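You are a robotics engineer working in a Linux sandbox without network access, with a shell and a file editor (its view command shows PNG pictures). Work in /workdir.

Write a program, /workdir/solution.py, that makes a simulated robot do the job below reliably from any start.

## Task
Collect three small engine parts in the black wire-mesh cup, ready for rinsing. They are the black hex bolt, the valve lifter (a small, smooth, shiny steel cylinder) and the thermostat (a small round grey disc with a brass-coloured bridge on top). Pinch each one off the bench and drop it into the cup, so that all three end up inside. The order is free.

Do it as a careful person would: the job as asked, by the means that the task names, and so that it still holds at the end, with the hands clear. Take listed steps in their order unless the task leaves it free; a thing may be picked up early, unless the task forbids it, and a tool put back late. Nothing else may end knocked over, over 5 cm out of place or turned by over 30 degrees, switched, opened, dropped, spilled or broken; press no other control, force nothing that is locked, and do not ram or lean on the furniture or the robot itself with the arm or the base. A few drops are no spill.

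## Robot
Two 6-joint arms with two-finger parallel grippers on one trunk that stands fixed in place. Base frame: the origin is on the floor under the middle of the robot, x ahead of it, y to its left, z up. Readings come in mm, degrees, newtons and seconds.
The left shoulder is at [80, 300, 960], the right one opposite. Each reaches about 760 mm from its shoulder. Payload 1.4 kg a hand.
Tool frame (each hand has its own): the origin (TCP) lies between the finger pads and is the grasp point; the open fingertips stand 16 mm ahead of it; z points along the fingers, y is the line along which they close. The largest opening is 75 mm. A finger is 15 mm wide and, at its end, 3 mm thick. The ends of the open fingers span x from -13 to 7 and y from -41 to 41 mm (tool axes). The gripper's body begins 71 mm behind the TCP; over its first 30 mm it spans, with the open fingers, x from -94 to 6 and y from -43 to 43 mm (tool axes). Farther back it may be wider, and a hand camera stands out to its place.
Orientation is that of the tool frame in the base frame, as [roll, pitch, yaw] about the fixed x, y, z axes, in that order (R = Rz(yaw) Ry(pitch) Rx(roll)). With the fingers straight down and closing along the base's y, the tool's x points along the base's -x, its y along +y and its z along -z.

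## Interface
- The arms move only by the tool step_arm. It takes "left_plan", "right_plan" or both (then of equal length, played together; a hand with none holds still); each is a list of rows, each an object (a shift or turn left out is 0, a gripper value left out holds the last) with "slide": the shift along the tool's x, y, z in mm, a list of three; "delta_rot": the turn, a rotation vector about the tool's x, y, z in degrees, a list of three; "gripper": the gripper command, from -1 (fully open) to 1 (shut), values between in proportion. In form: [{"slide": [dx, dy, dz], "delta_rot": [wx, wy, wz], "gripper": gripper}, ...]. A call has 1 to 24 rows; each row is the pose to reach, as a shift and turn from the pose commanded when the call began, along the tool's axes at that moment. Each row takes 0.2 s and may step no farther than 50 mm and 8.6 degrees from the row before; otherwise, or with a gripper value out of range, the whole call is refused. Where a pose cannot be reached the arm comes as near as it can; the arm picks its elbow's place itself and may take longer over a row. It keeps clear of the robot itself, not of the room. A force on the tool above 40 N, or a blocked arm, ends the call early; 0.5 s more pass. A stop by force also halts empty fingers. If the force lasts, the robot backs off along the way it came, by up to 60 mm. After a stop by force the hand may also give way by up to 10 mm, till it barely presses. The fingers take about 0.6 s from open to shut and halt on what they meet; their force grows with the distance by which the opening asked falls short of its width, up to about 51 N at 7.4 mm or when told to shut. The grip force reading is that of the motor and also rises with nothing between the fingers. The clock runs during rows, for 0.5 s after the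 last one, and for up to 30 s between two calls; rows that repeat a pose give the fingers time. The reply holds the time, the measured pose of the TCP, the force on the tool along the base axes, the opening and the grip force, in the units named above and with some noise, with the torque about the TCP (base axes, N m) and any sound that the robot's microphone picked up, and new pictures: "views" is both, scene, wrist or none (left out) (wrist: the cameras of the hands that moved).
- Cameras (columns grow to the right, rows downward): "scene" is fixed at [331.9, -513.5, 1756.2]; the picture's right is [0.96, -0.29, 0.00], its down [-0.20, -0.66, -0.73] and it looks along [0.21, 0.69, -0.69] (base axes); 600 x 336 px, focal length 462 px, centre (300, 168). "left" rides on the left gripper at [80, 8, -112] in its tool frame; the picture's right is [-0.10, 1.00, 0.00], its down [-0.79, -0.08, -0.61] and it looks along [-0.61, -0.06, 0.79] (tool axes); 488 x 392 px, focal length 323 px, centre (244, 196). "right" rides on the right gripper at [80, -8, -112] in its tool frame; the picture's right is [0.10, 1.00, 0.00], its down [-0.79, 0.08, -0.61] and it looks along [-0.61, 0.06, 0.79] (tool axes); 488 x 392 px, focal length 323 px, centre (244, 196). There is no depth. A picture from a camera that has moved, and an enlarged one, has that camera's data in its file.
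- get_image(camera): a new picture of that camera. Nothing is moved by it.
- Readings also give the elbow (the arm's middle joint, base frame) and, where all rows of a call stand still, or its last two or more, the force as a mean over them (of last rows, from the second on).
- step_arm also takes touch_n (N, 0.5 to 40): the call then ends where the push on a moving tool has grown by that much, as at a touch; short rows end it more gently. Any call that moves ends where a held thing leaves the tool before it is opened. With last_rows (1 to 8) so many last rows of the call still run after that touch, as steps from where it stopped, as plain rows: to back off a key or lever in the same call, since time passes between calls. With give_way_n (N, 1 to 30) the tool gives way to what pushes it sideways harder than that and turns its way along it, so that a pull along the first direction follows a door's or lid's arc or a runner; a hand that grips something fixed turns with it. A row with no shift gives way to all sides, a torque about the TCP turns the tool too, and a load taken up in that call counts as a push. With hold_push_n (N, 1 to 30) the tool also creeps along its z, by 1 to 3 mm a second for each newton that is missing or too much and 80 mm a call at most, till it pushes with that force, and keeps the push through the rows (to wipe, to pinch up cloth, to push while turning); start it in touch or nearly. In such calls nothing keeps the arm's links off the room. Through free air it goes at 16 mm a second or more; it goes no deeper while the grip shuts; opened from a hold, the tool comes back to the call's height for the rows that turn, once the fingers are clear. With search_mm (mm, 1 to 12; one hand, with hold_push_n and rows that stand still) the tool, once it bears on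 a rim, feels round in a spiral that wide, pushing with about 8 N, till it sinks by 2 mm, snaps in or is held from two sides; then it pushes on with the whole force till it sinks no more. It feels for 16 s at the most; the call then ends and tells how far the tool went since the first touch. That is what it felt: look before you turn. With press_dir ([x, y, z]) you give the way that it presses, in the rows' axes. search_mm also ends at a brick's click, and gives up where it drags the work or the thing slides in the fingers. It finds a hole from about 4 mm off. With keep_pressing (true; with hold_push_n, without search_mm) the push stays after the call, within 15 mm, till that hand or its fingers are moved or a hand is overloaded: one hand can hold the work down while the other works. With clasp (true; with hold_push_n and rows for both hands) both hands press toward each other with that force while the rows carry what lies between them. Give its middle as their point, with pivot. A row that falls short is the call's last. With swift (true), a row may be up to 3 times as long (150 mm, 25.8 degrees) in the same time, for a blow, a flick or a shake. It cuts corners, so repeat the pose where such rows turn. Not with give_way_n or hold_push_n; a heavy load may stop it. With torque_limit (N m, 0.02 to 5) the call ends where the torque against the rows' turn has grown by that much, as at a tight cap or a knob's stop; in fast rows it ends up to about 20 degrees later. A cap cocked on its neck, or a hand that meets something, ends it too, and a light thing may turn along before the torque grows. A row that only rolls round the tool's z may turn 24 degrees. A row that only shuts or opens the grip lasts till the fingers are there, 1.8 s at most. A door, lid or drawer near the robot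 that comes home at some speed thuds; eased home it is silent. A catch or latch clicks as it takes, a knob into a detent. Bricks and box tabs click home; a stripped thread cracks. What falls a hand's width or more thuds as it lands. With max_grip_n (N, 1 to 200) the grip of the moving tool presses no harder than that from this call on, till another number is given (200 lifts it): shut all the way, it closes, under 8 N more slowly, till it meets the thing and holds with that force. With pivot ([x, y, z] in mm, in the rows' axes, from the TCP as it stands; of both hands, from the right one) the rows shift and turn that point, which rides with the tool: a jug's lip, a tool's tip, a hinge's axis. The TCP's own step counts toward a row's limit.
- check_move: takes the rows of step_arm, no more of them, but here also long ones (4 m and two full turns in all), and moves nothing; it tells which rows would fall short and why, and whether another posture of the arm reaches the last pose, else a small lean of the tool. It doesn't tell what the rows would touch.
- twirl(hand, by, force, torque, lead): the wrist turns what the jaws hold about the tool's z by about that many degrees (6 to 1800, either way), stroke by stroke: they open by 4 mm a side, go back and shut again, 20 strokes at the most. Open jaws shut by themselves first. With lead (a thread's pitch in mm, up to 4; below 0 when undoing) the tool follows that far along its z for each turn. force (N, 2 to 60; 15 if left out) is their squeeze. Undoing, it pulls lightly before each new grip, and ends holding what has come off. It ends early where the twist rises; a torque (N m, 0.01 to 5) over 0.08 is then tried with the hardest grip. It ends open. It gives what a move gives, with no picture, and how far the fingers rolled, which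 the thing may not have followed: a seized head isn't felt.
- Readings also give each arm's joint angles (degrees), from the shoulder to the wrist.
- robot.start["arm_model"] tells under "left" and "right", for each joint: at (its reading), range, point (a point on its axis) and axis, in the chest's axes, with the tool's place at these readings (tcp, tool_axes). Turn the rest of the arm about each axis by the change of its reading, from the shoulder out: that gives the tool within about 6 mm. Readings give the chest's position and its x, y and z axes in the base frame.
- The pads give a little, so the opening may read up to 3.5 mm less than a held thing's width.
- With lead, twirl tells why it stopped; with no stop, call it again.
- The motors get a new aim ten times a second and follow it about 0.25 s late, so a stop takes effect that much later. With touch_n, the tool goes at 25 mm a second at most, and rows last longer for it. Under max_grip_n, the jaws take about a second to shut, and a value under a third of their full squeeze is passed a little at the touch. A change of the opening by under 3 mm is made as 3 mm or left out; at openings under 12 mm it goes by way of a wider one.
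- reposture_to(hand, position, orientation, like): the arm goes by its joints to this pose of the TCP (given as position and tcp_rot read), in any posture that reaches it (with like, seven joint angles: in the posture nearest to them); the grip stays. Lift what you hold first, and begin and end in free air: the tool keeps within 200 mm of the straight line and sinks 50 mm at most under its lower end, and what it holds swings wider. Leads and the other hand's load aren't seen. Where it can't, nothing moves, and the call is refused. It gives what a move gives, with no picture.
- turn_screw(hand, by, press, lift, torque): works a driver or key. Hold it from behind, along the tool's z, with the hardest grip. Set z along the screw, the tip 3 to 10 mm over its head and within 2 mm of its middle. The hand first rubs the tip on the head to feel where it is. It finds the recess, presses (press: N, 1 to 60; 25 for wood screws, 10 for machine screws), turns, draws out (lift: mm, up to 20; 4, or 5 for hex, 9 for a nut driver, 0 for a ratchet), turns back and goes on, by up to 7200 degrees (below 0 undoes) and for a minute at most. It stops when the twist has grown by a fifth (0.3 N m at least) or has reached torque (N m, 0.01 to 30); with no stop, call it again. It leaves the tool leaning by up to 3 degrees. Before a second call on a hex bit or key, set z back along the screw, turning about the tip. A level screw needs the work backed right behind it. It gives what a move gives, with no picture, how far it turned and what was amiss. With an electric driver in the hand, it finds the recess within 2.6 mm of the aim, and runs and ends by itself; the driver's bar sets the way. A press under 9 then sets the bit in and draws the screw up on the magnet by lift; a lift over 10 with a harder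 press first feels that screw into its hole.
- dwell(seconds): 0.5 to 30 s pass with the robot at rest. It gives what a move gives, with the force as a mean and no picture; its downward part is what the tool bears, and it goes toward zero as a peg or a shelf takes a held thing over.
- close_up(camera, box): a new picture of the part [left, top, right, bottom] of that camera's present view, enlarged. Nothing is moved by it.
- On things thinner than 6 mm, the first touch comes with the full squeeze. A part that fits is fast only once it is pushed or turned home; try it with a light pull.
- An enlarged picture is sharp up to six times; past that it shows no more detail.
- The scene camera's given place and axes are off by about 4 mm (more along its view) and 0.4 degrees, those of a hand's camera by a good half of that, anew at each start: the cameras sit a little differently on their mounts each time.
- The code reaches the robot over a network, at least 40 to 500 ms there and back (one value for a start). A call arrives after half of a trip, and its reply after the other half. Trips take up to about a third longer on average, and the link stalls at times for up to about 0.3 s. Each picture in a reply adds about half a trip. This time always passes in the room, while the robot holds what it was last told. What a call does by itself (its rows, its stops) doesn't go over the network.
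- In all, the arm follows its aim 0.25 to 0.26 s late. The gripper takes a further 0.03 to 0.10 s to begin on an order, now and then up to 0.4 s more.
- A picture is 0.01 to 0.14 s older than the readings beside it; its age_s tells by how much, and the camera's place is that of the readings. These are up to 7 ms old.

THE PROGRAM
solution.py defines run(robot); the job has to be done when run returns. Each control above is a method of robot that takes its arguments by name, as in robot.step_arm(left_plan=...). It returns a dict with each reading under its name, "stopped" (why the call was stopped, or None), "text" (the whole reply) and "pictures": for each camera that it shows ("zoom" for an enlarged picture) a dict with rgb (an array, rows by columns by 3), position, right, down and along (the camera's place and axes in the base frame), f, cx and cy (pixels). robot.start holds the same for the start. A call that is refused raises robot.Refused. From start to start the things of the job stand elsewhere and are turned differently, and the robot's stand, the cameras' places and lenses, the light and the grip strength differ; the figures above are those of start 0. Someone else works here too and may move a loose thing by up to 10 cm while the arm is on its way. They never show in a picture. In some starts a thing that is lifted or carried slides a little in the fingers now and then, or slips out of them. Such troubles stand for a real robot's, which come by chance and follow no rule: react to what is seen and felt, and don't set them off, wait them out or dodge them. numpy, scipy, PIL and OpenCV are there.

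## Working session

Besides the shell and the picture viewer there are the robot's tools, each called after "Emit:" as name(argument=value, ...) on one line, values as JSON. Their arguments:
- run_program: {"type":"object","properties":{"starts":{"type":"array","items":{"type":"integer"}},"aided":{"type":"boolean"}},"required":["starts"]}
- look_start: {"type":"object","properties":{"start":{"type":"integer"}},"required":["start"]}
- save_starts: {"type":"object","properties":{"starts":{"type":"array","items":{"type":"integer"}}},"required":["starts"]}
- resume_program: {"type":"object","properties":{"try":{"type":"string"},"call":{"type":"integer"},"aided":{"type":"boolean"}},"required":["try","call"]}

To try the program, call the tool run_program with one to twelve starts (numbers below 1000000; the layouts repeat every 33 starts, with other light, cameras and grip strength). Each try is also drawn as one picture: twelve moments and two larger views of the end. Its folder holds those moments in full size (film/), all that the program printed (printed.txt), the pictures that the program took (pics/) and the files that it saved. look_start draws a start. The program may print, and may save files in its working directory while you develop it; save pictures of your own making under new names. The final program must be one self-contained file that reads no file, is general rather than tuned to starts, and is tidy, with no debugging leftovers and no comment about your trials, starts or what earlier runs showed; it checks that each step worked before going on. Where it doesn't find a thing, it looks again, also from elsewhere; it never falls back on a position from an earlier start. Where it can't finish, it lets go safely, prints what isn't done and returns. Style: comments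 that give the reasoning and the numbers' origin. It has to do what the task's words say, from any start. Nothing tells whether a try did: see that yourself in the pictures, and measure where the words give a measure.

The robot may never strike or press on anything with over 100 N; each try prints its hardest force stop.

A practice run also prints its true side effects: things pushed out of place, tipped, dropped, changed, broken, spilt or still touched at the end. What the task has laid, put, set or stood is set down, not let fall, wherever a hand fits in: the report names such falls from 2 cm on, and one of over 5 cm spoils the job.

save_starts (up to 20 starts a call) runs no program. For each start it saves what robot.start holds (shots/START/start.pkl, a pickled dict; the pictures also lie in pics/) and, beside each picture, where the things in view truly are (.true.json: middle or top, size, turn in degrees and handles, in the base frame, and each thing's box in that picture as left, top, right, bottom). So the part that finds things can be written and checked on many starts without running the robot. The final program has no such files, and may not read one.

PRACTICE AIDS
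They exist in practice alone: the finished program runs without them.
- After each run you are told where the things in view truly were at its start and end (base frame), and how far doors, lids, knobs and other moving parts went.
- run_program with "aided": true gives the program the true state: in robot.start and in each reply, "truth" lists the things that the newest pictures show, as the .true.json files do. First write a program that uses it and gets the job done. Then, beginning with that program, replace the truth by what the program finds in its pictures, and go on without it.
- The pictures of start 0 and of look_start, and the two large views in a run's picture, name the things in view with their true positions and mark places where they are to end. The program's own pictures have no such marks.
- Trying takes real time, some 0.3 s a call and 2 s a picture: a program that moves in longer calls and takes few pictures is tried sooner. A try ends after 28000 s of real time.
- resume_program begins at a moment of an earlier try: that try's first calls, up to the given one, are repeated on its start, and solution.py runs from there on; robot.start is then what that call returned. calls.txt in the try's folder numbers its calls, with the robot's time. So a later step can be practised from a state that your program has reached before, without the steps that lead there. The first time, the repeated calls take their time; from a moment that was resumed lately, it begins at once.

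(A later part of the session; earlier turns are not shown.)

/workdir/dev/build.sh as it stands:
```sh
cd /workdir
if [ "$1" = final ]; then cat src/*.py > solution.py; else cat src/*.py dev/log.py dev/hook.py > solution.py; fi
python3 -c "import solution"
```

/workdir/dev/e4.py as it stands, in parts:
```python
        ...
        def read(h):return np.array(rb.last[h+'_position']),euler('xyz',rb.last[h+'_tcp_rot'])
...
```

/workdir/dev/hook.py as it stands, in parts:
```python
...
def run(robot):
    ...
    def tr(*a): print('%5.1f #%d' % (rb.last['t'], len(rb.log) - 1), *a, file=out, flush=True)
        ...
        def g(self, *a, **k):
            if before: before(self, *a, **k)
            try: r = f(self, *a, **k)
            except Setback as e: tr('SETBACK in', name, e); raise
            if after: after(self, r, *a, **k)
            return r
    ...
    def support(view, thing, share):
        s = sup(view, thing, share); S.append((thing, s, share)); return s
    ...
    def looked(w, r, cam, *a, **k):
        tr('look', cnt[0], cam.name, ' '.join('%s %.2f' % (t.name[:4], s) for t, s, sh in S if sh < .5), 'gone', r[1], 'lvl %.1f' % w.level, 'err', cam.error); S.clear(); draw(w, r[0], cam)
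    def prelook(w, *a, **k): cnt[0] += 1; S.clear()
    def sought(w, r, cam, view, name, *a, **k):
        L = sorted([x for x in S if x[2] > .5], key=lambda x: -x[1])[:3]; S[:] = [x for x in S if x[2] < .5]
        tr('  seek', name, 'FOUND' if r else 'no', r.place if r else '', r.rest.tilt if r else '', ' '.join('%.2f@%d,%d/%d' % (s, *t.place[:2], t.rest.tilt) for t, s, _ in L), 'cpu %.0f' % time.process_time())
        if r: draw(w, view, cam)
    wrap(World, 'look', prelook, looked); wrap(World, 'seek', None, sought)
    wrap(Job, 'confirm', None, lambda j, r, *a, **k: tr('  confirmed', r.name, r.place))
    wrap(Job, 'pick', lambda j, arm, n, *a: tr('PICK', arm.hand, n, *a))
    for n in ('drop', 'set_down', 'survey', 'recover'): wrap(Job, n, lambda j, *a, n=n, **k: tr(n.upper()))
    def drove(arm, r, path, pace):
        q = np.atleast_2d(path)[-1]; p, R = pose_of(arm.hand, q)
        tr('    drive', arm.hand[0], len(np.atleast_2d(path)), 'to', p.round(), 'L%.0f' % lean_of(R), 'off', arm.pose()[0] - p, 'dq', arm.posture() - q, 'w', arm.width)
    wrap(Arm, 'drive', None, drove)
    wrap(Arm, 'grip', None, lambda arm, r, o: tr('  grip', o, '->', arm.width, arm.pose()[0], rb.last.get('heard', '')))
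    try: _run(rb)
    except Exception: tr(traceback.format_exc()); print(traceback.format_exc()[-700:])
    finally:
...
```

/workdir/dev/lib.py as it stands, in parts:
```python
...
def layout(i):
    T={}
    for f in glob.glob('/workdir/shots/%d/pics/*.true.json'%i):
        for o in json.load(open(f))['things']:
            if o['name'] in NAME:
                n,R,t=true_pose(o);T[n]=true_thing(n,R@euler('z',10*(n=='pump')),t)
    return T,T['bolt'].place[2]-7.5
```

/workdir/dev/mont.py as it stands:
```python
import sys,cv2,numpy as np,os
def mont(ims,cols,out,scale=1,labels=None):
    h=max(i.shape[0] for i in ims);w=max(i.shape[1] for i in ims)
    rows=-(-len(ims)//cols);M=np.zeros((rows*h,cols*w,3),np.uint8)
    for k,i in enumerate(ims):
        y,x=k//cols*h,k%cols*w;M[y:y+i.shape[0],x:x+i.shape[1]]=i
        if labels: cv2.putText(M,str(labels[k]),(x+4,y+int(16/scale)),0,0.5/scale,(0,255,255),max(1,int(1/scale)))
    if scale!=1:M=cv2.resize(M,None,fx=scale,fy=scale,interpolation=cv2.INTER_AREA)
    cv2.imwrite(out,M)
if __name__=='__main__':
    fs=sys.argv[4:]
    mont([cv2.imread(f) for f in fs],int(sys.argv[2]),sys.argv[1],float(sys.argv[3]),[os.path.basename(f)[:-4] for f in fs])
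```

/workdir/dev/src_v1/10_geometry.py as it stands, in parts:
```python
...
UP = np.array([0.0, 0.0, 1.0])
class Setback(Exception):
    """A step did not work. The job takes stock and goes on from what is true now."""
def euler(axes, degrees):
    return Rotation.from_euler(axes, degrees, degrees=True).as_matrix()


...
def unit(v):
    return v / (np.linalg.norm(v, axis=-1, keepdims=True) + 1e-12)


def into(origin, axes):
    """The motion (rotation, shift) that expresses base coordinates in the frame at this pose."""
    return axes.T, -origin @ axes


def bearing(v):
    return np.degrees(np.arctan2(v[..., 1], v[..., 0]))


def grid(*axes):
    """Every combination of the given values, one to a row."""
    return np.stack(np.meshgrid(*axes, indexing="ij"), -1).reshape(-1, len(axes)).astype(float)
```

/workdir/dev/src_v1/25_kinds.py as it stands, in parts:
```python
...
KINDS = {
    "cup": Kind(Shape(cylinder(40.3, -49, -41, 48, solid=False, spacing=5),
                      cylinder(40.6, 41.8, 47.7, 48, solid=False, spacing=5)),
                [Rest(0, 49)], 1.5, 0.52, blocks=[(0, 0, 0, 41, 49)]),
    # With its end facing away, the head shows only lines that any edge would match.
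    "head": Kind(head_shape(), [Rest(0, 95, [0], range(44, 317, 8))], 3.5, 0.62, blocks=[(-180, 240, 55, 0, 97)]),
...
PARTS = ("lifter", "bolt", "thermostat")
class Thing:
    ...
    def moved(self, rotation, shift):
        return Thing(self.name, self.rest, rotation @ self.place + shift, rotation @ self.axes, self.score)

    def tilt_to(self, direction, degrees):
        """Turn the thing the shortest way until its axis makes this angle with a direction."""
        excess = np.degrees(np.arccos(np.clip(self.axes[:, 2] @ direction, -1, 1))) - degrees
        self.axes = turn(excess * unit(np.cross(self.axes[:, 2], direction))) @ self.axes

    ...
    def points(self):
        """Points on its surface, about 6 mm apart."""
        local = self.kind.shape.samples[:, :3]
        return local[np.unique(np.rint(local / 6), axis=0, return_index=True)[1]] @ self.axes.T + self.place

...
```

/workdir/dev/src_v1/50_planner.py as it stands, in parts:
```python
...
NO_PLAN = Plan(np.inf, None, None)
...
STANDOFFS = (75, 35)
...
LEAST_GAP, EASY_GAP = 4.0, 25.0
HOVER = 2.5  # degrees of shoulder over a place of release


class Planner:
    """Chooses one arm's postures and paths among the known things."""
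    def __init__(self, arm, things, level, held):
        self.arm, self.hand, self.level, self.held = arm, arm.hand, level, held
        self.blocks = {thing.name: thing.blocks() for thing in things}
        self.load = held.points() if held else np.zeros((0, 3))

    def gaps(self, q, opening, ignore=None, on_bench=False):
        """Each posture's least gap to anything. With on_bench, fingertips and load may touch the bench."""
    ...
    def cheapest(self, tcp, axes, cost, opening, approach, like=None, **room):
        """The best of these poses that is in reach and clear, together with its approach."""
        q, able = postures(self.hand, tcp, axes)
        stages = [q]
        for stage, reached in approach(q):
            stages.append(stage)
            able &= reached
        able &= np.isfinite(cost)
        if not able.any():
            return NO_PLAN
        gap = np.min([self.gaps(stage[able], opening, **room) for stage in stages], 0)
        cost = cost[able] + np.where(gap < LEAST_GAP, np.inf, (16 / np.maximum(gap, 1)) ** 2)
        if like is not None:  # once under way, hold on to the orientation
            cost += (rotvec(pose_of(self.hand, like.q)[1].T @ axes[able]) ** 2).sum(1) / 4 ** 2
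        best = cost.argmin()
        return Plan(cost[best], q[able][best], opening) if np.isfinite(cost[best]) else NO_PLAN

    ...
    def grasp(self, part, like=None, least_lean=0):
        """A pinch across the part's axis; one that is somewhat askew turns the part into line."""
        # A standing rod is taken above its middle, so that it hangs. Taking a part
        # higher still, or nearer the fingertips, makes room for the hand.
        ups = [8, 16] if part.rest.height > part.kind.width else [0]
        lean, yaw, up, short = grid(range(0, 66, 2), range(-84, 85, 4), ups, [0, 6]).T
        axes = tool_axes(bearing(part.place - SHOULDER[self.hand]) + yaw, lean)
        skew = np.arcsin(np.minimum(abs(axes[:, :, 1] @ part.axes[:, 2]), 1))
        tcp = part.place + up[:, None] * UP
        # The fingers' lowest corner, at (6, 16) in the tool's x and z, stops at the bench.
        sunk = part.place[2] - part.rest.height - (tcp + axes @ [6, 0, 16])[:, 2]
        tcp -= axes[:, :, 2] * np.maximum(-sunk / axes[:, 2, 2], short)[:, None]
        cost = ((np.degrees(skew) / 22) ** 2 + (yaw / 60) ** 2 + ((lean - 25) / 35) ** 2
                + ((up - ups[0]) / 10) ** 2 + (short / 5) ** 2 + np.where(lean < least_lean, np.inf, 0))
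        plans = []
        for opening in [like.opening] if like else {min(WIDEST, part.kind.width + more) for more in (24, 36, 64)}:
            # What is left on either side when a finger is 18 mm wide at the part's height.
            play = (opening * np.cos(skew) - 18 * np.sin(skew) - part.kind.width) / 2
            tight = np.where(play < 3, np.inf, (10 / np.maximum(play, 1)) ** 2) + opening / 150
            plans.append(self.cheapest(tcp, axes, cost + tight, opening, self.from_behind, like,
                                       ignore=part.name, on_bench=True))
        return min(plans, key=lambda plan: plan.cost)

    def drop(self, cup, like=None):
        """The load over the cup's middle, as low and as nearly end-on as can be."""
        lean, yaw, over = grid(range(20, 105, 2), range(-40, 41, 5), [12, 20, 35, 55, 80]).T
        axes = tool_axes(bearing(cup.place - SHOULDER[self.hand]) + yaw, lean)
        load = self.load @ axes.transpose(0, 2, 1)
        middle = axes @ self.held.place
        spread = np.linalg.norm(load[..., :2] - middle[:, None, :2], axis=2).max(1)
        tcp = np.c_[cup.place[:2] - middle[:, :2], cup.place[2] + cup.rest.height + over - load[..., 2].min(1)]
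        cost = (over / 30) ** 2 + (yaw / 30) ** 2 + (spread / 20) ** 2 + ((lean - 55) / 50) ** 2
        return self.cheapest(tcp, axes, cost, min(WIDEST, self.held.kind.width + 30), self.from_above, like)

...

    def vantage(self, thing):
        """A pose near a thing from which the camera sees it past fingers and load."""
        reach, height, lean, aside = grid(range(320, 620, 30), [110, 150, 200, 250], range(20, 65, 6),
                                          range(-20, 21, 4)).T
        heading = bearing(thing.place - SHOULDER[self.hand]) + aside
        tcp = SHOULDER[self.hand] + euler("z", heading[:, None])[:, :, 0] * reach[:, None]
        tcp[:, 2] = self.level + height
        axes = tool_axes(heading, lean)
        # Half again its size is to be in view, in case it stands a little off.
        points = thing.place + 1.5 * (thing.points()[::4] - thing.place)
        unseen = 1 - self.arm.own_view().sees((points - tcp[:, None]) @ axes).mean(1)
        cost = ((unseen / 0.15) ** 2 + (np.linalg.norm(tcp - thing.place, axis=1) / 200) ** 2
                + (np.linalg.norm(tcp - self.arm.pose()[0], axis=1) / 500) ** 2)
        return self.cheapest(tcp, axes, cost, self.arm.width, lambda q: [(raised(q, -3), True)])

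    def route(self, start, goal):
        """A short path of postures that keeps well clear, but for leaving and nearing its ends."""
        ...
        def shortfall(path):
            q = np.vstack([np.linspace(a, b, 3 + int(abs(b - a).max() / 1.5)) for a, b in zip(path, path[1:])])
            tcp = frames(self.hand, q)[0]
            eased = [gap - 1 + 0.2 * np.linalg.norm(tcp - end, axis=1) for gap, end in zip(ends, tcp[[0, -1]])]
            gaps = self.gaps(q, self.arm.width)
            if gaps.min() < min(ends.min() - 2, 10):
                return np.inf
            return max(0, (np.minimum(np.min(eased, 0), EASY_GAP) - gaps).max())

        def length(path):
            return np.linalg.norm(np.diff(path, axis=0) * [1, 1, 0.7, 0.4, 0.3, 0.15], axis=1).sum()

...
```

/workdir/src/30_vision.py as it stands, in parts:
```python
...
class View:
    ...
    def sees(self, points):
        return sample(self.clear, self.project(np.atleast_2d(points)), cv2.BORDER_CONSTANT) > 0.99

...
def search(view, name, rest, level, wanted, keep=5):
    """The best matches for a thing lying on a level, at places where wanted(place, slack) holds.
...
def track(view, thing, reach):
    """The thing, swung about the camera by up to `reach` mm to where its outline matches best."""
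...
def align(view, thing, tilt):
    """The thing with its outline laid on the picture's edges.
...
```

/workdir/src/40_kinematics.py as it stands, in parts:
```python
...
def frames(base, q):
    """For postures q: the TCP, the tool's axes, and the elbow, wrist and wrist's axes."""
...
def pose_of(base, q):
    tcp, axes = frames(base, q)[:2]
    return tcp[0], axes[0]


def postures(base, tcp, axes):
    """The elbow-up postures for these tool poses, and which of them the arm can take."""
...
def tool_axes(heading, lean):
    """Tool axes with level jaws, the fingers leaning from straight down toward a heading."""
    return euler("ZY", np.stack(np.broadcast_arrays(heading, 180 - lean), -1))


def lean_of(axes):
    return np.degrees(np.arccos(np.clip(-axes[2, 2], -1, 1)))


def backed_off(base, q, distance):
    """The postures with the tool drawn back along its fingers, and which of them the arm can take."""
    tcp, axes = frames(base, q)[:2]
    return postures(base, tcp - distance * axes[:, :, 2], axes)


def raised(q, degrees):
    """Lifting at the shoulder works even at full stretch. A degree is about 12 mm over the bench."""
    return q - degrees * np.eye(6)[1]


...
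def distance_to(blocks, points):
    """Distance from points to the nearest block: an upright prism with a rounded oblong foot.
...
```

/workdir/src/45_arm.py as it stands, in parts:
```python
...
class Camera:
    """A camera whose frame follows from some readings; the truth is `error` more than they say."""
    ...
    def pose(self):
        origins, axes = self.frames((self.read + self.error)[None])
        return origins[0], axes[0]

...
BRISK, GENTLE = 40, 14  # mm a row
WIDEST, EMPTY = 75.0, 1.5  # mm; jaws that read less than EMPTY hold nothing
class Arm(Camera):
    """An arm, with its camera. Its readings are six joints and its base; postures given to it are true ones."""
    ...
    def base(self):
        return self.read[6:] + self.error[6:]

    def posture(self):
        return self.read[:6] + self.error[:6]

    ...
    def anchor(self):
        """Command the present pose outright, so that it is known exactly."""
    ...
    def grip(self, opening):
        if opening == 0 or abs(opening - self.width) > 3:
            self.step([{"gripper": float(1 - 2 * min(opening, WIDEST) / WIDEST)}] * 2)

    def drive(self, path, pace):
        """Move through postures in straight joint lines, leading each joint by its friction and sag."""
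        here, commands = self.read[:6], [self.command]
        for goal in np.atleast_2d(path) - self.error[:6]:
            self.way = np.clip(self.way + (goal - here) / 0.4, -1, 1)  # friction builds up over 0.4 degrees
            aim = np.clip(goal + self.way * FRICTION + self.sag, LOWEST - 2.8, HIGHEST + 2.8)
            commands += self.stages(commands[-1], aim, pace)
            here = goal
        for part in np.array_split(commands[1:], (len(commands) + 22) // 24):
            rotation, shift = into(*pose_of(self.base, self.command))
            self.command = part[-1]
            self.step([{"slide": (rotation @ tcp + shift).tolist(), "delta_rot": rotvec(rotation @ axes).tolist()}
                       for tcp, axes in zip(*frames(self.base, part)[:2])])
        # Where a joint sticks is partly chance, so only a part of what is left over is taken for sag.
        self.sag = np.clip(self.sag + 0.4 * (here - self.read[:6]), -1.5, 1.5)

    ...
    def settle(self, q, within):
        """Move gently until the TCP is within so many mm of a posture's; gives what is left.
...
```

```bash
cd /workdir && python3 - <<'E'
def sub(f,a,b,n=1):
    s=open(f).read(); assert a in s,(f,a); open(f,'w').write(s.replace(a,b) if n==0 else s.replace(a,b,n))
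f='src/50_planner.py'
sub(f,'SHOULDER[self.hand]','self.base',0)
sub(f,'self.arm, self.hand, self.level, self.held = arm, arm.hand, level, held','self.arm, self.base, self.level, self.held = arm, arm.base, level, held')
sub(f,'self.hand','self.base',0)
sub(f,'''        if like is not None:  # once''','''        cost += (np.maximum(36 - q[able, 2], 0) / 8) ** 2  # a nearly straight elbow follows poorly
        if like is not None:  # once''')
sub(f,'''        # The fingers' lowest corner, at (6, 16) in the tool's x and z, stops at the bench.
        sunk = part.place[2] - part.rest.height - (tcp''','''        # The fingers' lowest corner, at (6, 16) in the tool's x and z, is aimed at most
        # 3 mm into the bench: the soft arm then touches it with about 1 N.
        sunk = part.place[2] - part.rest.height - 3 - (tcp''')
sub(f,'range(20, 105, 2), range(-40, 41, 5)','range(20, 97, 2), range(-40, 41, 5)')
sub(f,'((lean - 55) / 50) ** 2','((lean - 55) / 35) ** 2')
sub(f,'''    def vantage(self, thing):
        """A pose near a thing from which the camera sees it past fingers and load."""
        reach, height, lean, aside = grid(range(320, 620, 30), [110, 150, 200, 250], range(20, 65, 6),''','''    def vantage(self, thing):
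        """A pose near a thing from which the camera sees it past fingers and load."""
        reach, height, lean, aside = grid(range(320, 620, 30), [130, 170, 210, 250], range(14, 57, 6),''')
sub(f,'''            gaps = self.gaps(q, self.arm.width)
            if gaps.min() < min(ends.min() - 2, 10):
                return np.inf
            return max(0, (np.minimum(np.min(eased, 0), EASY_GAP) - gaps).max())
''','''            gaps = self.gaps(q, self.arm.width)
            if gaps.min() < min(ends.min() - 2, 10):
                return np.inf
            # What slips from the fingers is to land on the bench, not in front of it.
            retreat = tcp[[0, -1], 0].min() - tcp[:, 0].min() if self.held else 0
            return max(0, (np.minimum(np.min(eased, 0), EASY_GAP) - gaps).max()) + retreat / 20
''')
sub(f,'''        return self.cheapest(tcp, axes, cost, self.arm.width, lambda''','''        if self.held:  # keep it over the bench
            cost += (np.maximum(BENCH_FRONT + 50 - tcp[:, 0], 0) / 40) ** 2
        return self.cheapest(tcp, axes, cost, self.arm.width, lambda''')
sub(f,'''HOVER = 2.5  # degrees of shoulder over a place of release
''','''HOVER = 2.5  # degrees of shoulder over a place of release
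BENCH_FRONT = 470.0  # the robot stands so that the bench begins about a hand's width ahead of its hands
''')
sub(f,'self.arm.hand','self.arm.name',0)
E
cat > src/55_world.py <<'E'
# --------------------------------------------------------------------- world

USUAL_BENCH = 900.0  # a workbench's usual height: a first guess, which the pictures overrule
# Where a camera saw a thing; `eye` and `match` are in that camera's frame.
Sighting = namedtuple("Sighting", "camera read thing eye match")


class World:
    """Where the things are, how high the bench is and how the cameras err, fitted to all sightings."""

    def __init__(self, cameras):
        self.cameras, self.things, self.sightings = cameras, {}, []
        self.refuted = []  # finds that a second look did not bear out
        self.level = USUAL_BENCH

    def note(self, camera, view, thing, match):
        rotation, shift = into(*camera.pose())
        self.sightings.append(Sighting(camera, camera.read, thing, rotation @ view.eye + shift,
                                       match.moved(rotation, shift)))

    def landmarks(self):
        """Every thing at every place where it has been seen."""
        return list(dict.fromkeys(s.thing for s in self.sightings))

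    def proven(self, thing):
        """Whether a thing has been seen from two places."""
        return len({id(s.read) for s in self.sightings if s.thing is thing}) > 1

    def adjust(self, camera, view):
        """Refit everything, and carry the camera's newest view along.

        An arm's errors explain its hand's place to about 2.5 mm. Only sightings from
        other postures are given that slack, so the fit is tight where the hand
        is now. Bearings are good to 0.25 degrees, ranges by size to 1.2 %.
        """
        marks, seen = self.landmarks(), self.sightings
        which = [marks.index(s.thing) for s in seen]
        owner = np.array([self.cameras.index(s.camera) for s in seen])
        reads = [np.array([s.read for s in seen if s.camera is c]) for c in self.cameras]
        places = np.array([s.match.place for s in seen])
        lines = places - [s.eye for s in seen]
        ranges, lines = np.linalg.norm(lines, axis=1, keepdims=True), unit(lines)
        fresh = np.array([s.read is camera.read for s in seen])
        across = np.hypot(np.where(fresh, 0.3, 2.5)[:, None], 0.004 * ranges)
        doubts = np.concatenate([c.doubt for c in self.cameras])
        heights = np.array([mark.rest.height for mark in marks])
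        cuts = np.cumsum([len(c.doubt) for c in self.cameras] + [1])

        def misfit(x):
            *errors, level, where = np.split(x, cuts)
            off = where.reshape(-1, 3)[which]
            for k in np.unique(owner):
                origins, axes = self.cameras[k].frames(reads[k] + errors[k])
                off[owner == k] = np.einsum("ni,nij->nj", off[owner == k] - origins, axes) - places[owner == k]
            along = lines * (off * lines).sum(1, keepdims=True)
            return np.r_[((off - along) / across + along / np.hypot(across, 0.012 * ranges)).ravel(),
                         (where[2::3] - level - heights) / 2.5, x[:len(doubts)] / doubts, (level - USUAL_BENCH) / 30]

        guess = np.concatenate([*(c.error for c in self.cameras), [self.level], *(m.place for m in marks)])
        fit = least_squares(misfit, guess, loss="soft_l1", f_scale=2, x_scale="jac", ftol=1e-4, max_nfev=25)
        *errors, (self.level,), where = np.split(fit.x, cuts)
        view.move(*into(*camera.pose()))
        for c, error in zip(self.cameras, errors):
            c.error = error
        for mark, place in zip(marks, where.reshape(-1, 3)):
            mark.place = place
        view.move(*camera.pose()[::-1])
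        for s in itertools.compress(seen, fresh):
            s.thing.axes = camera.pose()[1] @ s.match.axes
            s.thing.tilt_to(UP, s.thing.rest.tilt)

    def hidden(self, thing, eye):
        """Whether a thing would be inside or behind one of the others."""
        blocks = [block for other in self.things.values() if other.name != thing.name for block in other.blocks()]
        return distance_to(blocks, np.linspace(thing.place, eye, 200)).min() < 0

    def look(self, camera, tiles=1):
        """Take a view and measure the known things in it. Gives the view and the names of those seen."""
        view, seen = camera.view(tiles), []
        # A hand's camera may point 8 degrees off until it has seen a few things.
        raw = isinstance(camera, Arm) and sum(s.camera is camera for s in self.sightings) < 3
        for thing in self.things.values():
            outline = thing.outline(view.eye)[0]
            shown = view.sees(outline).sum() / max(len(outline), 1)
            if shown < (0.6 if raw else 0.25):
                continue
            reach = 12 + (0.14 if raw else 0.025) * np.linalg.norm(thing.place - view.eye)
            match = align(view, track(view, thing, reach), 3 if raw else 0.7)
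            # Where a thing is known to be, and wholly in view, less proof will do.
            if support(view, match, 0.25) > thing.kind.sure - 0.1 * shown * (self.proven(thing) and not raw):
                self.note(camera, view, thing, match)
                seen.append(thing.name)
        if seen:
            self.adjust(camera, view)
        return view, seen

    def seek(self, camera, view, name, rests, near=None, radius=None, extra=0.0):
        """Search a view for a thing, near a place or wherever the arms can get to, and take it in.

        `extra` is the further support that is asked of an unlikely find.
        """
        def wanted(place, slack):
            if near is not None:
                return np.hypot(*(place - near)[:2]) < radius + slack
            return place[0] > 200 - slack and any(np.hypot(*(place - b)[:2]) < 860 + slack for b in BASES.values())

        best, proof = None, KINDS[name].sure + extra
        for rest in rests:
            for rough in search(view, name, rest, self.level, wanted):
                match = align(view, rough, 0.7)
                # A look-alike of another size fits only by floating off the bench.
                grounded = abs(match.place[2] - rough.place[2]) < 8 + 0.03 * (view.eye[2] - rough.place[2])
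                refuted = any(t.name == name and np.linalg.norm(t.place - rough.place) < 20 for t in self.refuted)
                score = support(view, match, 0.6)
                if score > proof and grounded and not refuted and not self.hidden(match, view.eye):
                    best, proof = match, score
        if best:
            self.things[name] = best
            self.note(camera, view, best, best)
            self.adjust(camera, view)
        return best


E
cat > src/60_job.py <<'E'
# ----------------------------------------------------------------------- job

TURNS = 40  # steps in all: an undisturbed job takes 8, and a setback or a relay 3 more
SEARCHES = 4  # so many surveys may be in vain
RELAY_COST = 6.0  # handing a part on is about as risky as a pinch that is 50 degrees askew


def needed(plan, purpose):
    if plan.q is None:
        raise Setback("no clear pose in reach " + purpose)
    return plan


class Job:
    def __init__(self, robot):
        self.scene, self.arms = Camera(robot, "scene"), [Arm(robot, "left"), Arm(robot, "right")]
        self.world = World([self.scene, *self.arms])
        self.things = self.world.things
        self.dropped = set()  # parts that were let go over the cup
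        self.lost = {}  # things that have to be found anew, as they were last known
        self.pinch = NO_PLAN  # how the held part was taken
        self.surveyed, self.in_vain = False, 0

    # Getting about

    def planner(self, arm, held=None):
        held = held or arm.held
        others = [thing for thing in self.things.values() if not (held and held.name == thing.name)]
        return Planner(arm, others, self.world.level, held)

    def other(self, arm):
        return self.arms[arm is self.arms[0]]

    def holder(self):
        return next((arm for arm in self.arms if arm.held), None)

    def move(self, arm, q):
        if abs(q - arm.posture()).max() > 3:
            arm.drive(self.planner(arm).route(arm.posture(), q), BRISK)

    def lookout(self, arm, swing, lean=29):
        """Drawn in and higher than anything on the bench, the camera sees it from 400 mm outward."""
        return postures(arm.base, arm.base + euler("z", swing) @ [330, 0, 165], tool_axes(swing, lean))[0][0]

    def park(self, arm):
        """Swung outward, an arm is out of the scene camera's way and the other arm's."""
        if arm.posture()[0] * arm.side < 75:
            self.move(arm, self.lookout(arm, arm.posture()[0]))
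        self.move(arm, self.lookout(arm, 80 * arm.side))

    def travel(self, arm, q):
        """One arm works at a time. Wide swings are made drawn in, clear of things that are not known."""
        self.park(self.other(arm))
        if arm.posture()[0] * arm.side > 75:
            self.move(arm, self.lookout(arm, q[0]))
        self.move(arm, q)

    def recover(self, arm):
        """At the start and after a setback: note a lost part, get into free air and regain the command."""
        if arm.held and arm.width < EMPTY:
            self.let_go(arm, arm.width)
        tcp, axes = arm.pose()
        q, planner = arm.posture(), self.planner(arm)
        if not self.world.sightings:  # the hands begin just in front of the bench's edge, and below it
            heights = np.linspace(tcp[2], max(tcp[2], USUAL_BENCH + 100), 3)[1:]
            arm.drive([postures(arm.base, np.r_[tcp[:2], z], axes)[0][0] for z in heights], BRISK)
            arm.drive(self.lookout(arm, q[0]), BRISK)
        elif planner.gaps(q, arm.width)[0] < EASY_GAP:
            back, able = backed_off(arm.base, q, 60)
            arm.drive(max([*back[able], raised(q, 4)],
                          key=lambda goal: planner.gaps(np.linspace(q, goal, 8), arm.width).sum()), GENTLE)
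        if not arm.anchored:
            arm.anchor()

    # Finding things

    def missing(self):
        accounted = [*self.things, *self.dropped, *(arm.held.name for arm in self.arms if arm.held)]
        return [name for name in ("cup", *PARTS) if name not in accounted]

    def scan(self, camera, tiles):
        """Look, and search the view for all that is not known, large things first."""
        view, _ = self.world.look(camera, tiles)
        for name, kind in KINDS.items():
            if name in self.lost:
                self.refind(camera, view, name, 300)
            elif name in self.missing():
                self.world.seek(camera, view, name, kind.rests if self.in_vain else kind.rests[:1])
            elif not self.surveyed and name not in (*self.things, *PARTS) and "cup" in self.things:
                self.world.seek(camera, view, name, kind.rests, self.things["cup"].place, 450)

    def refind(self, camera, view, name, radius):
        if self.world.seek(camera, view, name, KINDS[name].rests, self.lost[name].place, radius):
            del self.lost[name]

    def outlooks(self):
        """Arms and postures to look from, ever farther afield, and other ones after a search in vain."""
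        for sweep in ((12, -12), (40, -35)):
            for arm, aside in itertools.product(self.arms, sweep):
                known = self.lost.values() or [t for t in self.world.landmarks() if t.name in ("cup", *PARTS)]
                middle = np.mean([thing.place for thing in known] or [[600, 0, 0]], 0)
                swing = bearing(middle - arm.base) + (aside + 7 * self.in_vain) * arm.side
                yield arm, self.lookout(arm, swing, (29, 22, 36)[self.in_vain % 3])
            for thing, arm in itertools.product(list(self.lost.values()), self.arms):
                yield arm, self.planner(arm).vantage(thing).q

    def survey(self):
        """Find what is missing: by the scene camera, then from the hands.

        The first time, each hand looks twice in any case. That tells its errors,
        and shows neighbours that the scene camera does not.
        """
        holder = self.holder()
        if holder and self.lost:  # try to spare the load a trip over the floor
            self.travel(holder, needed(self.planner(holder).vantage(*list(self.lost.values())[:1]), "to look").q)
            self.scan(holder, 2)
        if self.missing():
            for arm in self.arms:
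                if not arm.held:
                    self.park(arm)
            self.scan(self.scene, 3)
        if holder and self.missing():
            self.set_down(holder, self.pinch)
            return
        for count, (arm, q) in enumerate(self.outlooks()):
            if not self.missing() and (self.surveyed or count >= 4):
                break
            if q is not None:
                self.travel(arm, q)
                self.scan(arm, 2)
        self.surveyed = self.surveyed or "cup" in self.things
        self.lost.clear()
        if self.missing():
            self.in_vain += 1
            self.world.refuted.clear()
            raise Setback("not found: " + ", ".join(self.missing()))

    def confirm(self, arm, name, tiles=1):
        """Measure a thing with the hand's camera; it has to be where it was thought to be. Gives the view."""
        view, seen = self.world.look(arm, tiles)
        if name not in seen:
            thing = self.things.pop(name)
            if not self.world.proven(thing):
                self.world.refuted.append(thing)
            if name not in self.dropped:
                self.lost[name] = thing
                self.refind(arm, view, name, 130)  # someone may have moved it by 100 mm
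            raise Setback(f"the {name} is not where it was")
        self.dropped.discard(name)
        return view

    def inspect(self, arm, name, tiles=1):
        self.travel(arm, needed(self.planner(arm).vantage(self.things[name]), f"to see the {name}").q)
        return self.confirm(arm, name, tiles)

    def strays(self, camera, view, names):
        """Those of the dropped parts that seem to lie around the cup instead."""
        return [name for name in names
                if self.world.seek(camera, view, name, KINDS[name].rests, self.things["cup"].place, 250, 0.05)]

    # Choosing

    @staticmethod
    def in_hand(part, tcp, axes):
        """A part in the tool frame after the jaws have centred it and turned it into line."""
        held = part.moved(*into(tcp, axes))
        held.place[1] = 0
        held.tilt_to(np.array([0, 1.0, 0]), 90)
        return held

    def choose(self, names):
        """The easiest pinch, as (arm, name, least lean)."""
        options = []
        for name, arm in itertools.product(names, self.arms):
            plan = self.planner(arm).grasp(self.things[name])
            if plan.q is not None:
                held = self.in_hand(self.things[name], *pose_of(arm.base, plan.q))
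                drop = self.planner(arm, held).drop(self.things["cup"])
                cost = plan.cost + min(drop.cost / 2, RELAY_COST) + 1.5 * PARTS.index(name)
                options.append((cost, arm, name, drop.q is None))
        if not options:
            self.things.clear()
            self.surveyed, self.in_vain = False, self.in_vain + 1
            raise Setback("no clear pinch for: " + ", ".join(names))
        _, arm, name, hand_on = min(options, key=lambda option: option[0])

        def with_relay(least_lean):
            """A part is set down at the lean at which it was taken, and far spots need much lean."""
            grasp = self.planner(arm).grasp(self.things[name], least_lean=least_lean)
            if grasp.q is None:
                return np.inf
            held = self.in_hand(self.things[name], *pose_of(arm.base, grasp.q))
            return grasp.cost + self.relay(arm, held, grasp).cost

        return arm, name, min((30, 38, 44, 50), key=with_relay) if hand_on else 0

    def spots(self, name):
        """Free places that both arms reach, best first. Between things that stand on it there is bench."""
        feet = np.vstack([t.points()[t.points()[:, 2] < self.world.level + 8] for t in self.world.landmarks()])
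        hull = cv2.convexHull(feet[:, :2].astype(np.float32))
        spots = grid(range(300, 700, 10), range(-200, 201, 10), [self.world.level])
        inside = np.array([cv2.pointPolygonTest(hull, tuple(spot[:2]), True) for spot in spots])
        room = distance_to([b for t in self.things.values() if t.name != name for b in t.blocks()], spots)
        reach = np.max([np.linalg.norm((spots - base)[:, :2], axis=1) for base in BASES.values()], 0)
        cost = (np.maximum(reach - 540, 0) / 50) ** 2 + (90 / np.maximum(room, 1)) ** 2 + 20 / (np.abs(inside) + 10)
        return [spots[k, :2] for k in np.argsort(cost) if inside[k] > 0 and room[k] > 40 and reach[k] < 670]

    def relay(self, arm, held, pinch):
        """The best way to set a part down where the other arm can pinch it."""
        taker, planner, best, tried = self.other(arm), self.planner(arm, held), NO_PLAN, []
        for spot in self.spots(held.name):
            if len(tried) == 8 or any(np.linalg.norm(spot - other) < 30 for other in tried):
                continue
            tried.append(spot)
            # A lying part has to point toward the arm that takes it.
            facing = arm if held.rest.tilt % 180 == 0 else taker
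            plan = planner.set_down(spot, lean_of(pose_of(arm.base, pinch.q)[1]), bearing(spot - facing.base[:2]))
            if plan.cost < best.cost:
                laid = held.moved(*pose_of(arm.base, plan.q)[::-1])
                cost = plan.cost + self.planner(taker).grasp(laid).cost + 0.2 * len(tried)
                if cost < best.cost:
                    best = plan._replace(cost=cost)
        return best

    # Handling

    def pick(self, arm, name, least_lean):
        def planned(like=None):
            return needed(self.planner(arm).grasp(self.things[name], like, least_lean), f"to pinch the {name}")

        def before(distance):
            return backed_off(arm.base, plan.q, distance)[0][0]

        plan = planned()
        arm.grip(plan.opening)
        self.travel(arm, before(STANDOFFS[0]))
        for standoff in STANDOFFS:
            arm.settle(before(standoff), 6)
            self.confirm(arm, name)
            plan = planned(plan)
            arm.settle(before(standoff), 6)
        if arm.settle(plan.q, 2.5) > 8:
            raise Setback(f"the fingers did not get to the {name}")
        arm.grip(0)
        part = self.things.pop(name)
        # A rod that jams askew holds the jaws up to a finger's width farther apart.
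        if not EMPTY < arm.width < part.kind.width + 18:
            self.lost[name] = part
            arm.grip(plan.opening)
            raise Setback(f"the pinch missed the {name}")
        arm.held, self.pinch = self.in_hand(part, *arm.pose()), plan
        arm.drive([raised(plan.q, 1.5), raised(before(STANDOFFS[1]), HOVER)], GENTLE)

    def drop(self, arm):
        name = arm.held.name
        # Over the cup the hand hides much of it. If it does not show, look from afar once more.
        for _ in range(2):
            self.inspect(arm, "cup")
            plan = needed(self.planner(arm).drop(self.things["cup"]), "over the cup")
            self.travel(arm, raised(plan.q, HOVER))
            arm.settle(raised(plan.q, HOVER), 8)
            arm.settle(plan.q, 5)
            if "cup" in self.world.look(arm)[1]:
                break
        better = self.planner(arm).drop(self.things["cup"], plan)
        if arm.settle(plan.q if better.q is None else better.q, 3) > 10:
            raise Setback("the hand did not get over the cup")
        self.let_go(arm, plan.opening)
        self.dropped.add(self.lost.pop(name).name)
        arm.drive(raised(arm.posture(), HOVER), GENTLE)
        self.strays(arm, self.inspect(arm, "cup"), [name])

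    def let_go(self, arm, opening):
        part, arm.held = arm.held.moved(*arm.pose()[::-1]), None
        part.place[2] = self.world.level + part.rest.height
        self.lost[part.name] = part
        arm.grip(opening)

    def set_down(self, arm, plan):
        name, ready = arm.held.name, backed_off(arm.base, plan.q, STANDOFFS[0])[0][0]
        self.travel(arm, raised(plan.q, HOVER))
        arm.settle(raised(plan.q, 1), 5)
        # Aimed 5 mm into the bench, the soft arm rests the part on it with 1 or 2 N.
        arm.drive(raised(plan.q, -0.5), GENTLE / 3)
        self.let_go(arm, plan.opening)
        arm.drive(ready, GENTLE)
        self.refind(arm, self.world.look(arm)[0], name, 60)

    def advance(self):
        """Do the one step that the present state calls for. True when the job is done."""
        holder, waiting = self.holder(), [name for name in PARTS if name in self.things]
        unproven = [t for t in self.things.values() if t.name in ("cup", *PARTS) and not self.world.proven(t)]
        if "cup" not in self.things or self.lost or (self.missing() and not (holder or waiting)):
            self.survey()
        elif holder and self.planner(holder).drop(self.things["cup"]).q is not None:
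            self.drop(holder)
        elif holder:
            plan = self.relay(holder, holder.held, self.pinch)
            self.set_down(holder, self.pinch if plan.q is None else plan)
        elif unproven:
            thing = unproven[0]
            self.inspect(min(self.arms, key=lambda arm: self.planner(arm).vantage(thing).cost), thing.name, 2)
        elif waiting:
            self.pick(*self.choose(waiting))
        else:
            for arm in self.arms:
                self.park(arm)
            return not self.strays(self.scene, self.world.look(self.scene, 3)[0], PARTS)
        return False

    def wind_up(self, arm):
        """Put back what the arm holds, and draw it clear."""
        self.recover(arm)
        if arm.held:
            self.set_down(arm, self.pinch)
        self.park(arm)


def run(robot):
    job, upset = Job(robot), True
    for _ in range(TURNS):
        try:
            for arm in job.arms if upset else []:
                job.recover(arm)
            upset = False
            if job.advance():
                print("Done: the three parts were dropped into the cup, and none lies around it.")
                return
        except (Setback, robot.Refused) as trouble:
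            print("Setback:", trouble)
            upset = True
        if job.in_vain == SEARCHES:
            break
    for arm in job.arms:
        try:
            job.wind_up(arm)
        except (Setback, robot.Refused) as trouble:
            print(f"The {arm.name} arm is not clear:", trouble)
    print("Not known to be in the cup:", ", ".join(name for name in PARTS if name not in job.dropped) or "none")
E
python3 - <<'E'
f='/workdir/dev/hook.py';s=open(f).read()
s=s.replace("'gone', r[1]","'seen', [n[:4] for n in r[1]]").replace("tr('  confirmed', r.name, r.place)","tr('  confirmed', a[1], j.things[a[1]].place)").replace('pose_of(arm.hand, q)','pose_of(arm.base, q)').replace('arm.hand','arm.name').replace("'recover'):","'recover', 'inspect'):")
open(f,'w').write(s)
f='/workdir/dev/lib.py';s=open(f).read()
s+="SHOULDER=BASES\n";open(f,'w').write(s)
E
cat > dev/t17.py <<'E'
exec(open('dev/lib.py').read())
for i in map(int,sys.argv[1:]):
    T,lv=layout(i);s='%2d'%i
    if 'cup' not in T:print(i,'nocup');continue
    for n in PARTS:
        s+=' |'+n[0]
        if n not in T:continue
        for h,b in BASES.items():
            arm=types.SimpleNamespace(base=b,name=h);P=Planner(arm,T.values(),lv,None);g=P.grasp(T[n])
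            if g.q is None:continue
            p,R=pose_of(b,g.q);held=T[n].moved(R.T,-R.T@p)
            d=Planner(arm,[t for m,t in T.items() if m not in PARTS],lv,Job.in_hand(T[n],p,R)).drop(T['cup'])
            s+=' %s%.1f(L%d y%d s%d g%d)'%(h[0],g.cost,np.degrees(np.arccos(-R[2,2]))+.5,bearing(R[:,1])-90-bearing(T[n].place-b),np.degrees(np.arcsin(abs(held.axes[1,2]))),P.gaps(g.q,g.opening,n,True)[0])
            if d.q is not None:s+='>%.1f L%d e%d'%(d.cost,lean_of(pose_of(b,d.q)[1]),d.q[2])
    print(s)
E
sh dev/build.sh && python3 dev/t17.py 0 9 12 17 18
```

```text
 0 |l l0.9(L36 y-3 s0 g45)>3.2 L80 e33 |b l2.8(L34 y-64 s18 g33)>4.1 L84 e45 r2.2(L44 y19 s14 g19) |t l1.4(L32 y0 s0 g57)>3.5 L82 e36 r1.3(L24 y0 s0 g60)
 9 |l l0.7(L26 y0 s0 g67)>2.6 L66 e40 r1.1(L42 y0 s0 g44) |b l2.0(L46 y-15 s6 g17)>4.3 L64 e39 r10.2(L48 y-11 s51 g11) |t r1.4(L30 y0 s0 g58)
12 |l l0.8(L26 y-11 s0 g38)>2.4 L60 e37 r1.2(L42 y8 s0 g29)>3.1 L82 e39 |b l2.2(L32 y-56 s15 g39)>4.0 L86 e86 r2.0(L34 y24 s20 g29)>3.7 L88 e52 |t l1.5(L34 y-11 s0 g37)>2.9 L60 e38 r1.5(L28 y12 s0 g32)>3.5 L82 e37
17 |l r0.7(L24 y0 s0 g73)>2.7 L66 e36 |b r1.5(L32 y-44 s1 g31)>4.0 L86 e75 |t r1.3(L24 y0 s0 g60)>3.0 L66 e35
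18 |l l13.5(L62 y48 s0 g5)>2.2 L76 e34 |b l0.9(L36 y-16 s1 g43)>3.9 L88 e60 r7.3(L46 y-28 s47 g17) |t r1.5(L36 y0 s0 g48)Traceback (most recent call last):
  File "<stdin>", line 38, in <module>
  File "<stdin>", line 2, in sub
AssertionError: ('src/50_planner.py', 'self.arm.hand')
```

Emit:
run_program(starts=[2,9,11,12,17,18], aided=true)

```text
start 2: the program ran to its end; ended at 1219 s after 411 calls; force stops 0; side effects: none; picture: runs/009_start2/film.png
truly, at the start (base frame, mm): hex bolt middle [643.0, -71.0, 901.0], turned -49.0 degrees; pen pot middle [749.0, 4.0, 940.0], turned 157.0 degrees; gummed valve lifter middle [505.0, 21.0, 915.0], turned -141.0 degrees; thermostat middle [516.0, -300.0, 901.0], turned -129.0 degrees; timing gear middle [543.0, 188.0, 903.0], turned -98.0 degrees; twin-cam head middle [751.0, 380.0, 986.0], turned -97.0 degrees; water pump middle [681.0, -291.0, 937.0], turned -95.0 degrees; rocker arm middle [632.0, -533.0, 901.0], turned -4.0 degrees
truly, at the end (base frame, mm): hex bolt middle [745.0, 14.0, 925.0], turned 39.0 degrees; pen pot middle [746.0, 12.0, 940.0], turned 163.0 degrees; gummed valve lifter middle [732.0, 21.0, 905.0], turned 147.0 degrees; thermostat middle [752.0, 7.0, 907.0], turned -153.0 degrees
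Setback: right hand out of reach, approached as far as the arm can
Setback: not found: thermostat
Setback: not found: thermostat
Setback: not found: thermostat
Setback: not found: thermostat
Not known to be in the cup: thermostat

start 9: the program ran to its end; ended at 582 s after 258 calls; force stops 0; side effects: none; picture: runs/009_start9/film.png
truly, at the start (base frame, mm): hex bolt middle [639.0, 19.0, 912.0], turned 145.0 degrees; pen pot middle [718.0, 158.0, 951.0], turned -44.0 degrees; gummed valve lifter middle [544.0, 79.0, 926.0], turned 109.0 degrees; thermostat middle [621.0, -198.0, 913.0], turned 123.0 degrees; timing gear middle [565.0, 266.0, 914.0], turned -92.0 degrees; ball bearing middle [562.0, 474.0, 911.0], turned -91.0 degrees; twin-cam head middle [752.0, 477.0, 997.0], turned -92.0 degrees; oil filter middle [555.0, 687.0, 952.0], turned -86.0 degrees; water pump middle [786.0, -126.0, 949.0], turned -90.0 degrees
truly, at the end (base frame, mm): hex bolt middle [718.0, 148.0, 927.0], turned -177.0 degrees; pen pot middle [719.0, 157.0, 951.0], turned -46.0 degrees; gummed valve lifter middle [705.0, 167.0, 917.0], turned -149.0 degrees; thermostat middle [725.0, 165.0, 934.0], turned -177.0 degrees
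Setback: the thermostat is not where it was
Setback: not found: thermostat
Done: the three parts were dropped into the cup, and none lies around it.

start 11: the program ran to its end; ended at 206 s after 115 calls; force stops 0; side effects: none; picture: runs/009_start11/film.png
truly, at the start (base frame, mm): hex bolt middle [595.0, -12.0, 910.0], turned -12.0 degrees; pen pot middle [627.0, 58.0, 949.0], turned -10.0 degrees; gummed valve lifter middle [533.0, 23.0, 924.0], turned 24.0 degrees; thermostat middle [493.0, -298.0, 910.0], turned 118.0 degrees; timing gear middle [543.0, 194.0, 912.0], turned -98.0 degrees; ball bearing middle [560.0, 401.0, 909.0], turned -96.0 degrees; rocker arm middle [640.0, -422.0, 910.0], turned -4.0 degrees; twin-cam head middle [750.0, 386.0, 995.0], turned -97.0 degrees; water pump middle [688.0, -180.0, 946.0], turned -95.0 degrees
truly, at the end (base frame, mm): hex bolt middle [643.0, 54.0, 954.0], turned 34.0 degrees; pen pot middle [640.0, 54.0, 949.0], turned -10.0 degrees; gummed valve lifter middle [624.0, 35.0, 928.0], turned 18.0 degrees; thermostat middle [640.0, 57.0, 921.0], turned 139.0 degrees
Done: the three parts were dropped into the cup, and none lies around it.

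start 12: the program ran to its end; ended at 212 s after 119 calls; force stops 0; side effects: none; picture: runs/009_start12/film.png
truly, at the start (base frame, mm): hex bolt middle [529.0, 51.0, 910.0], turned -99.0 degrees; pen pot middle [677.0, 94.0, 949.0], turned 165.0 degrees; gummed valve lifter middle [498.0, 138.0, 924.0], turned -166.0 degrees; thermostat middle [524.0, -56.0, 911.0], turned 132.0 degrees; timing gear middle [571.0, 254.0, 912.0], turned -99.0 degrees; ball bearing middle [594.0, 460.0, 909.0], turned -98.0 degrees; rocker arm middle [653.0, -356.0, 911.0], turned -6.0 degrees; twin-cam head middle [783.0, 440.0, 995.0], turned -99.0 degrees; oil filter middle [613.0, 673.0, 950.0], turned -93.0 degrees
truly, at the end (base frame, mm): hex bolt middle [688.0, 89.0, 922.0], turned -79.0 degrees; pen pot middle [692.0, 91.0, 949.0], turned 174.0 degrees; gummed valve lifter middle [696.0, 106.0, 915.0], turned 77.0 degrees; thermostat middle [684.0, 81.0, 940.0], turned -124.0 degrees
Done: the three parts were dropped into the cup, and none lies around it.

start 17: the program ran to its end; ended at 184 s after 112 calls; force stops 0; side effects: none; picture: runs/009_start17/film.png
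truly, at the start (base frame, mm): hex bolt middle [543.0, -517.0, 907.0], turned -70.0 degrees; pen pot middle [712.0, -497.0, 946.0], turned -115.0 degrees; gummed valve lifter middle [502.0, -295.0, 921.0], turned -37.0 degrees; thermostat middle [348.0, -529.0, 908.0], turned -101.0 degrees; rocker arm middle [273.0, -806.0, 908.0], turned -48.0 degrees; water pump middle [475.0, -666.0, 944.0], turned -139.0 degrees
truly, at the end (base frame, mm): pen pot middle [716.0, -495.0, 946.0], turned -115.0 degrees; gummed valve lifter middle [691.0, -501.0, 925.0], turned -144.0 degrees; thermostat middle [725.0, -502.0, 919.0], turned -24.0 degrees; rocker arm middle [273.0, -806.0, 908.0], turned -48.0 degrees; water pump middle [475.0, -666.0, 944.0], turned -139.0 degrees
Done: the three parts were dropped into the cup, and none lies around it.

start 18: the program ran to its end; ended at 666 s after 263 calls; force stops 0; side effects: none; picture: runs/009_start18/film.png
truly, at the start (base frame, mm): hex bolt middle [598.0, 33.0, 911.0], turned 136.0 degrees; pen pot middle [755.0, 121.0, 950.0], turned -43.0 degrees; gummed valve lifter middle [696.0, 219.0, 925.0], turned 162.0 degrees; thermostat middle [657.0, -248.0, 912.0], turned 123.0 degrees; timing gear middle [548.0, 278.0, 913.0], turned -91.0 degrees; ball bearing middle [539.0, 485.0, 910.0], turned -89.0 degrees; twin-cam head middle [730.0, 494.0, 996.0], turned -90.0 degrees; oil filter middle [526.0, 698.0, 951.0], turned -84.0 degrees
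truly, at the end (base frame, mm): hex bolt middle [774.0, 114.0, 914.0], turned -151.0 degrees; pen pot middle [774.0, 111.0, 950.0], turned -35.0 degrees; gummed valve lifter middle [786.0, 104.0, 925.0], turned 51.0 degrees; thermostat middle [764.0, 109.0, 935.0], turned 149.0 degrees
Setback: the thermostat is not where it was
Setback: not found: thermostat
Done: the three parts were dropped into the cup, and none lies around it.
```

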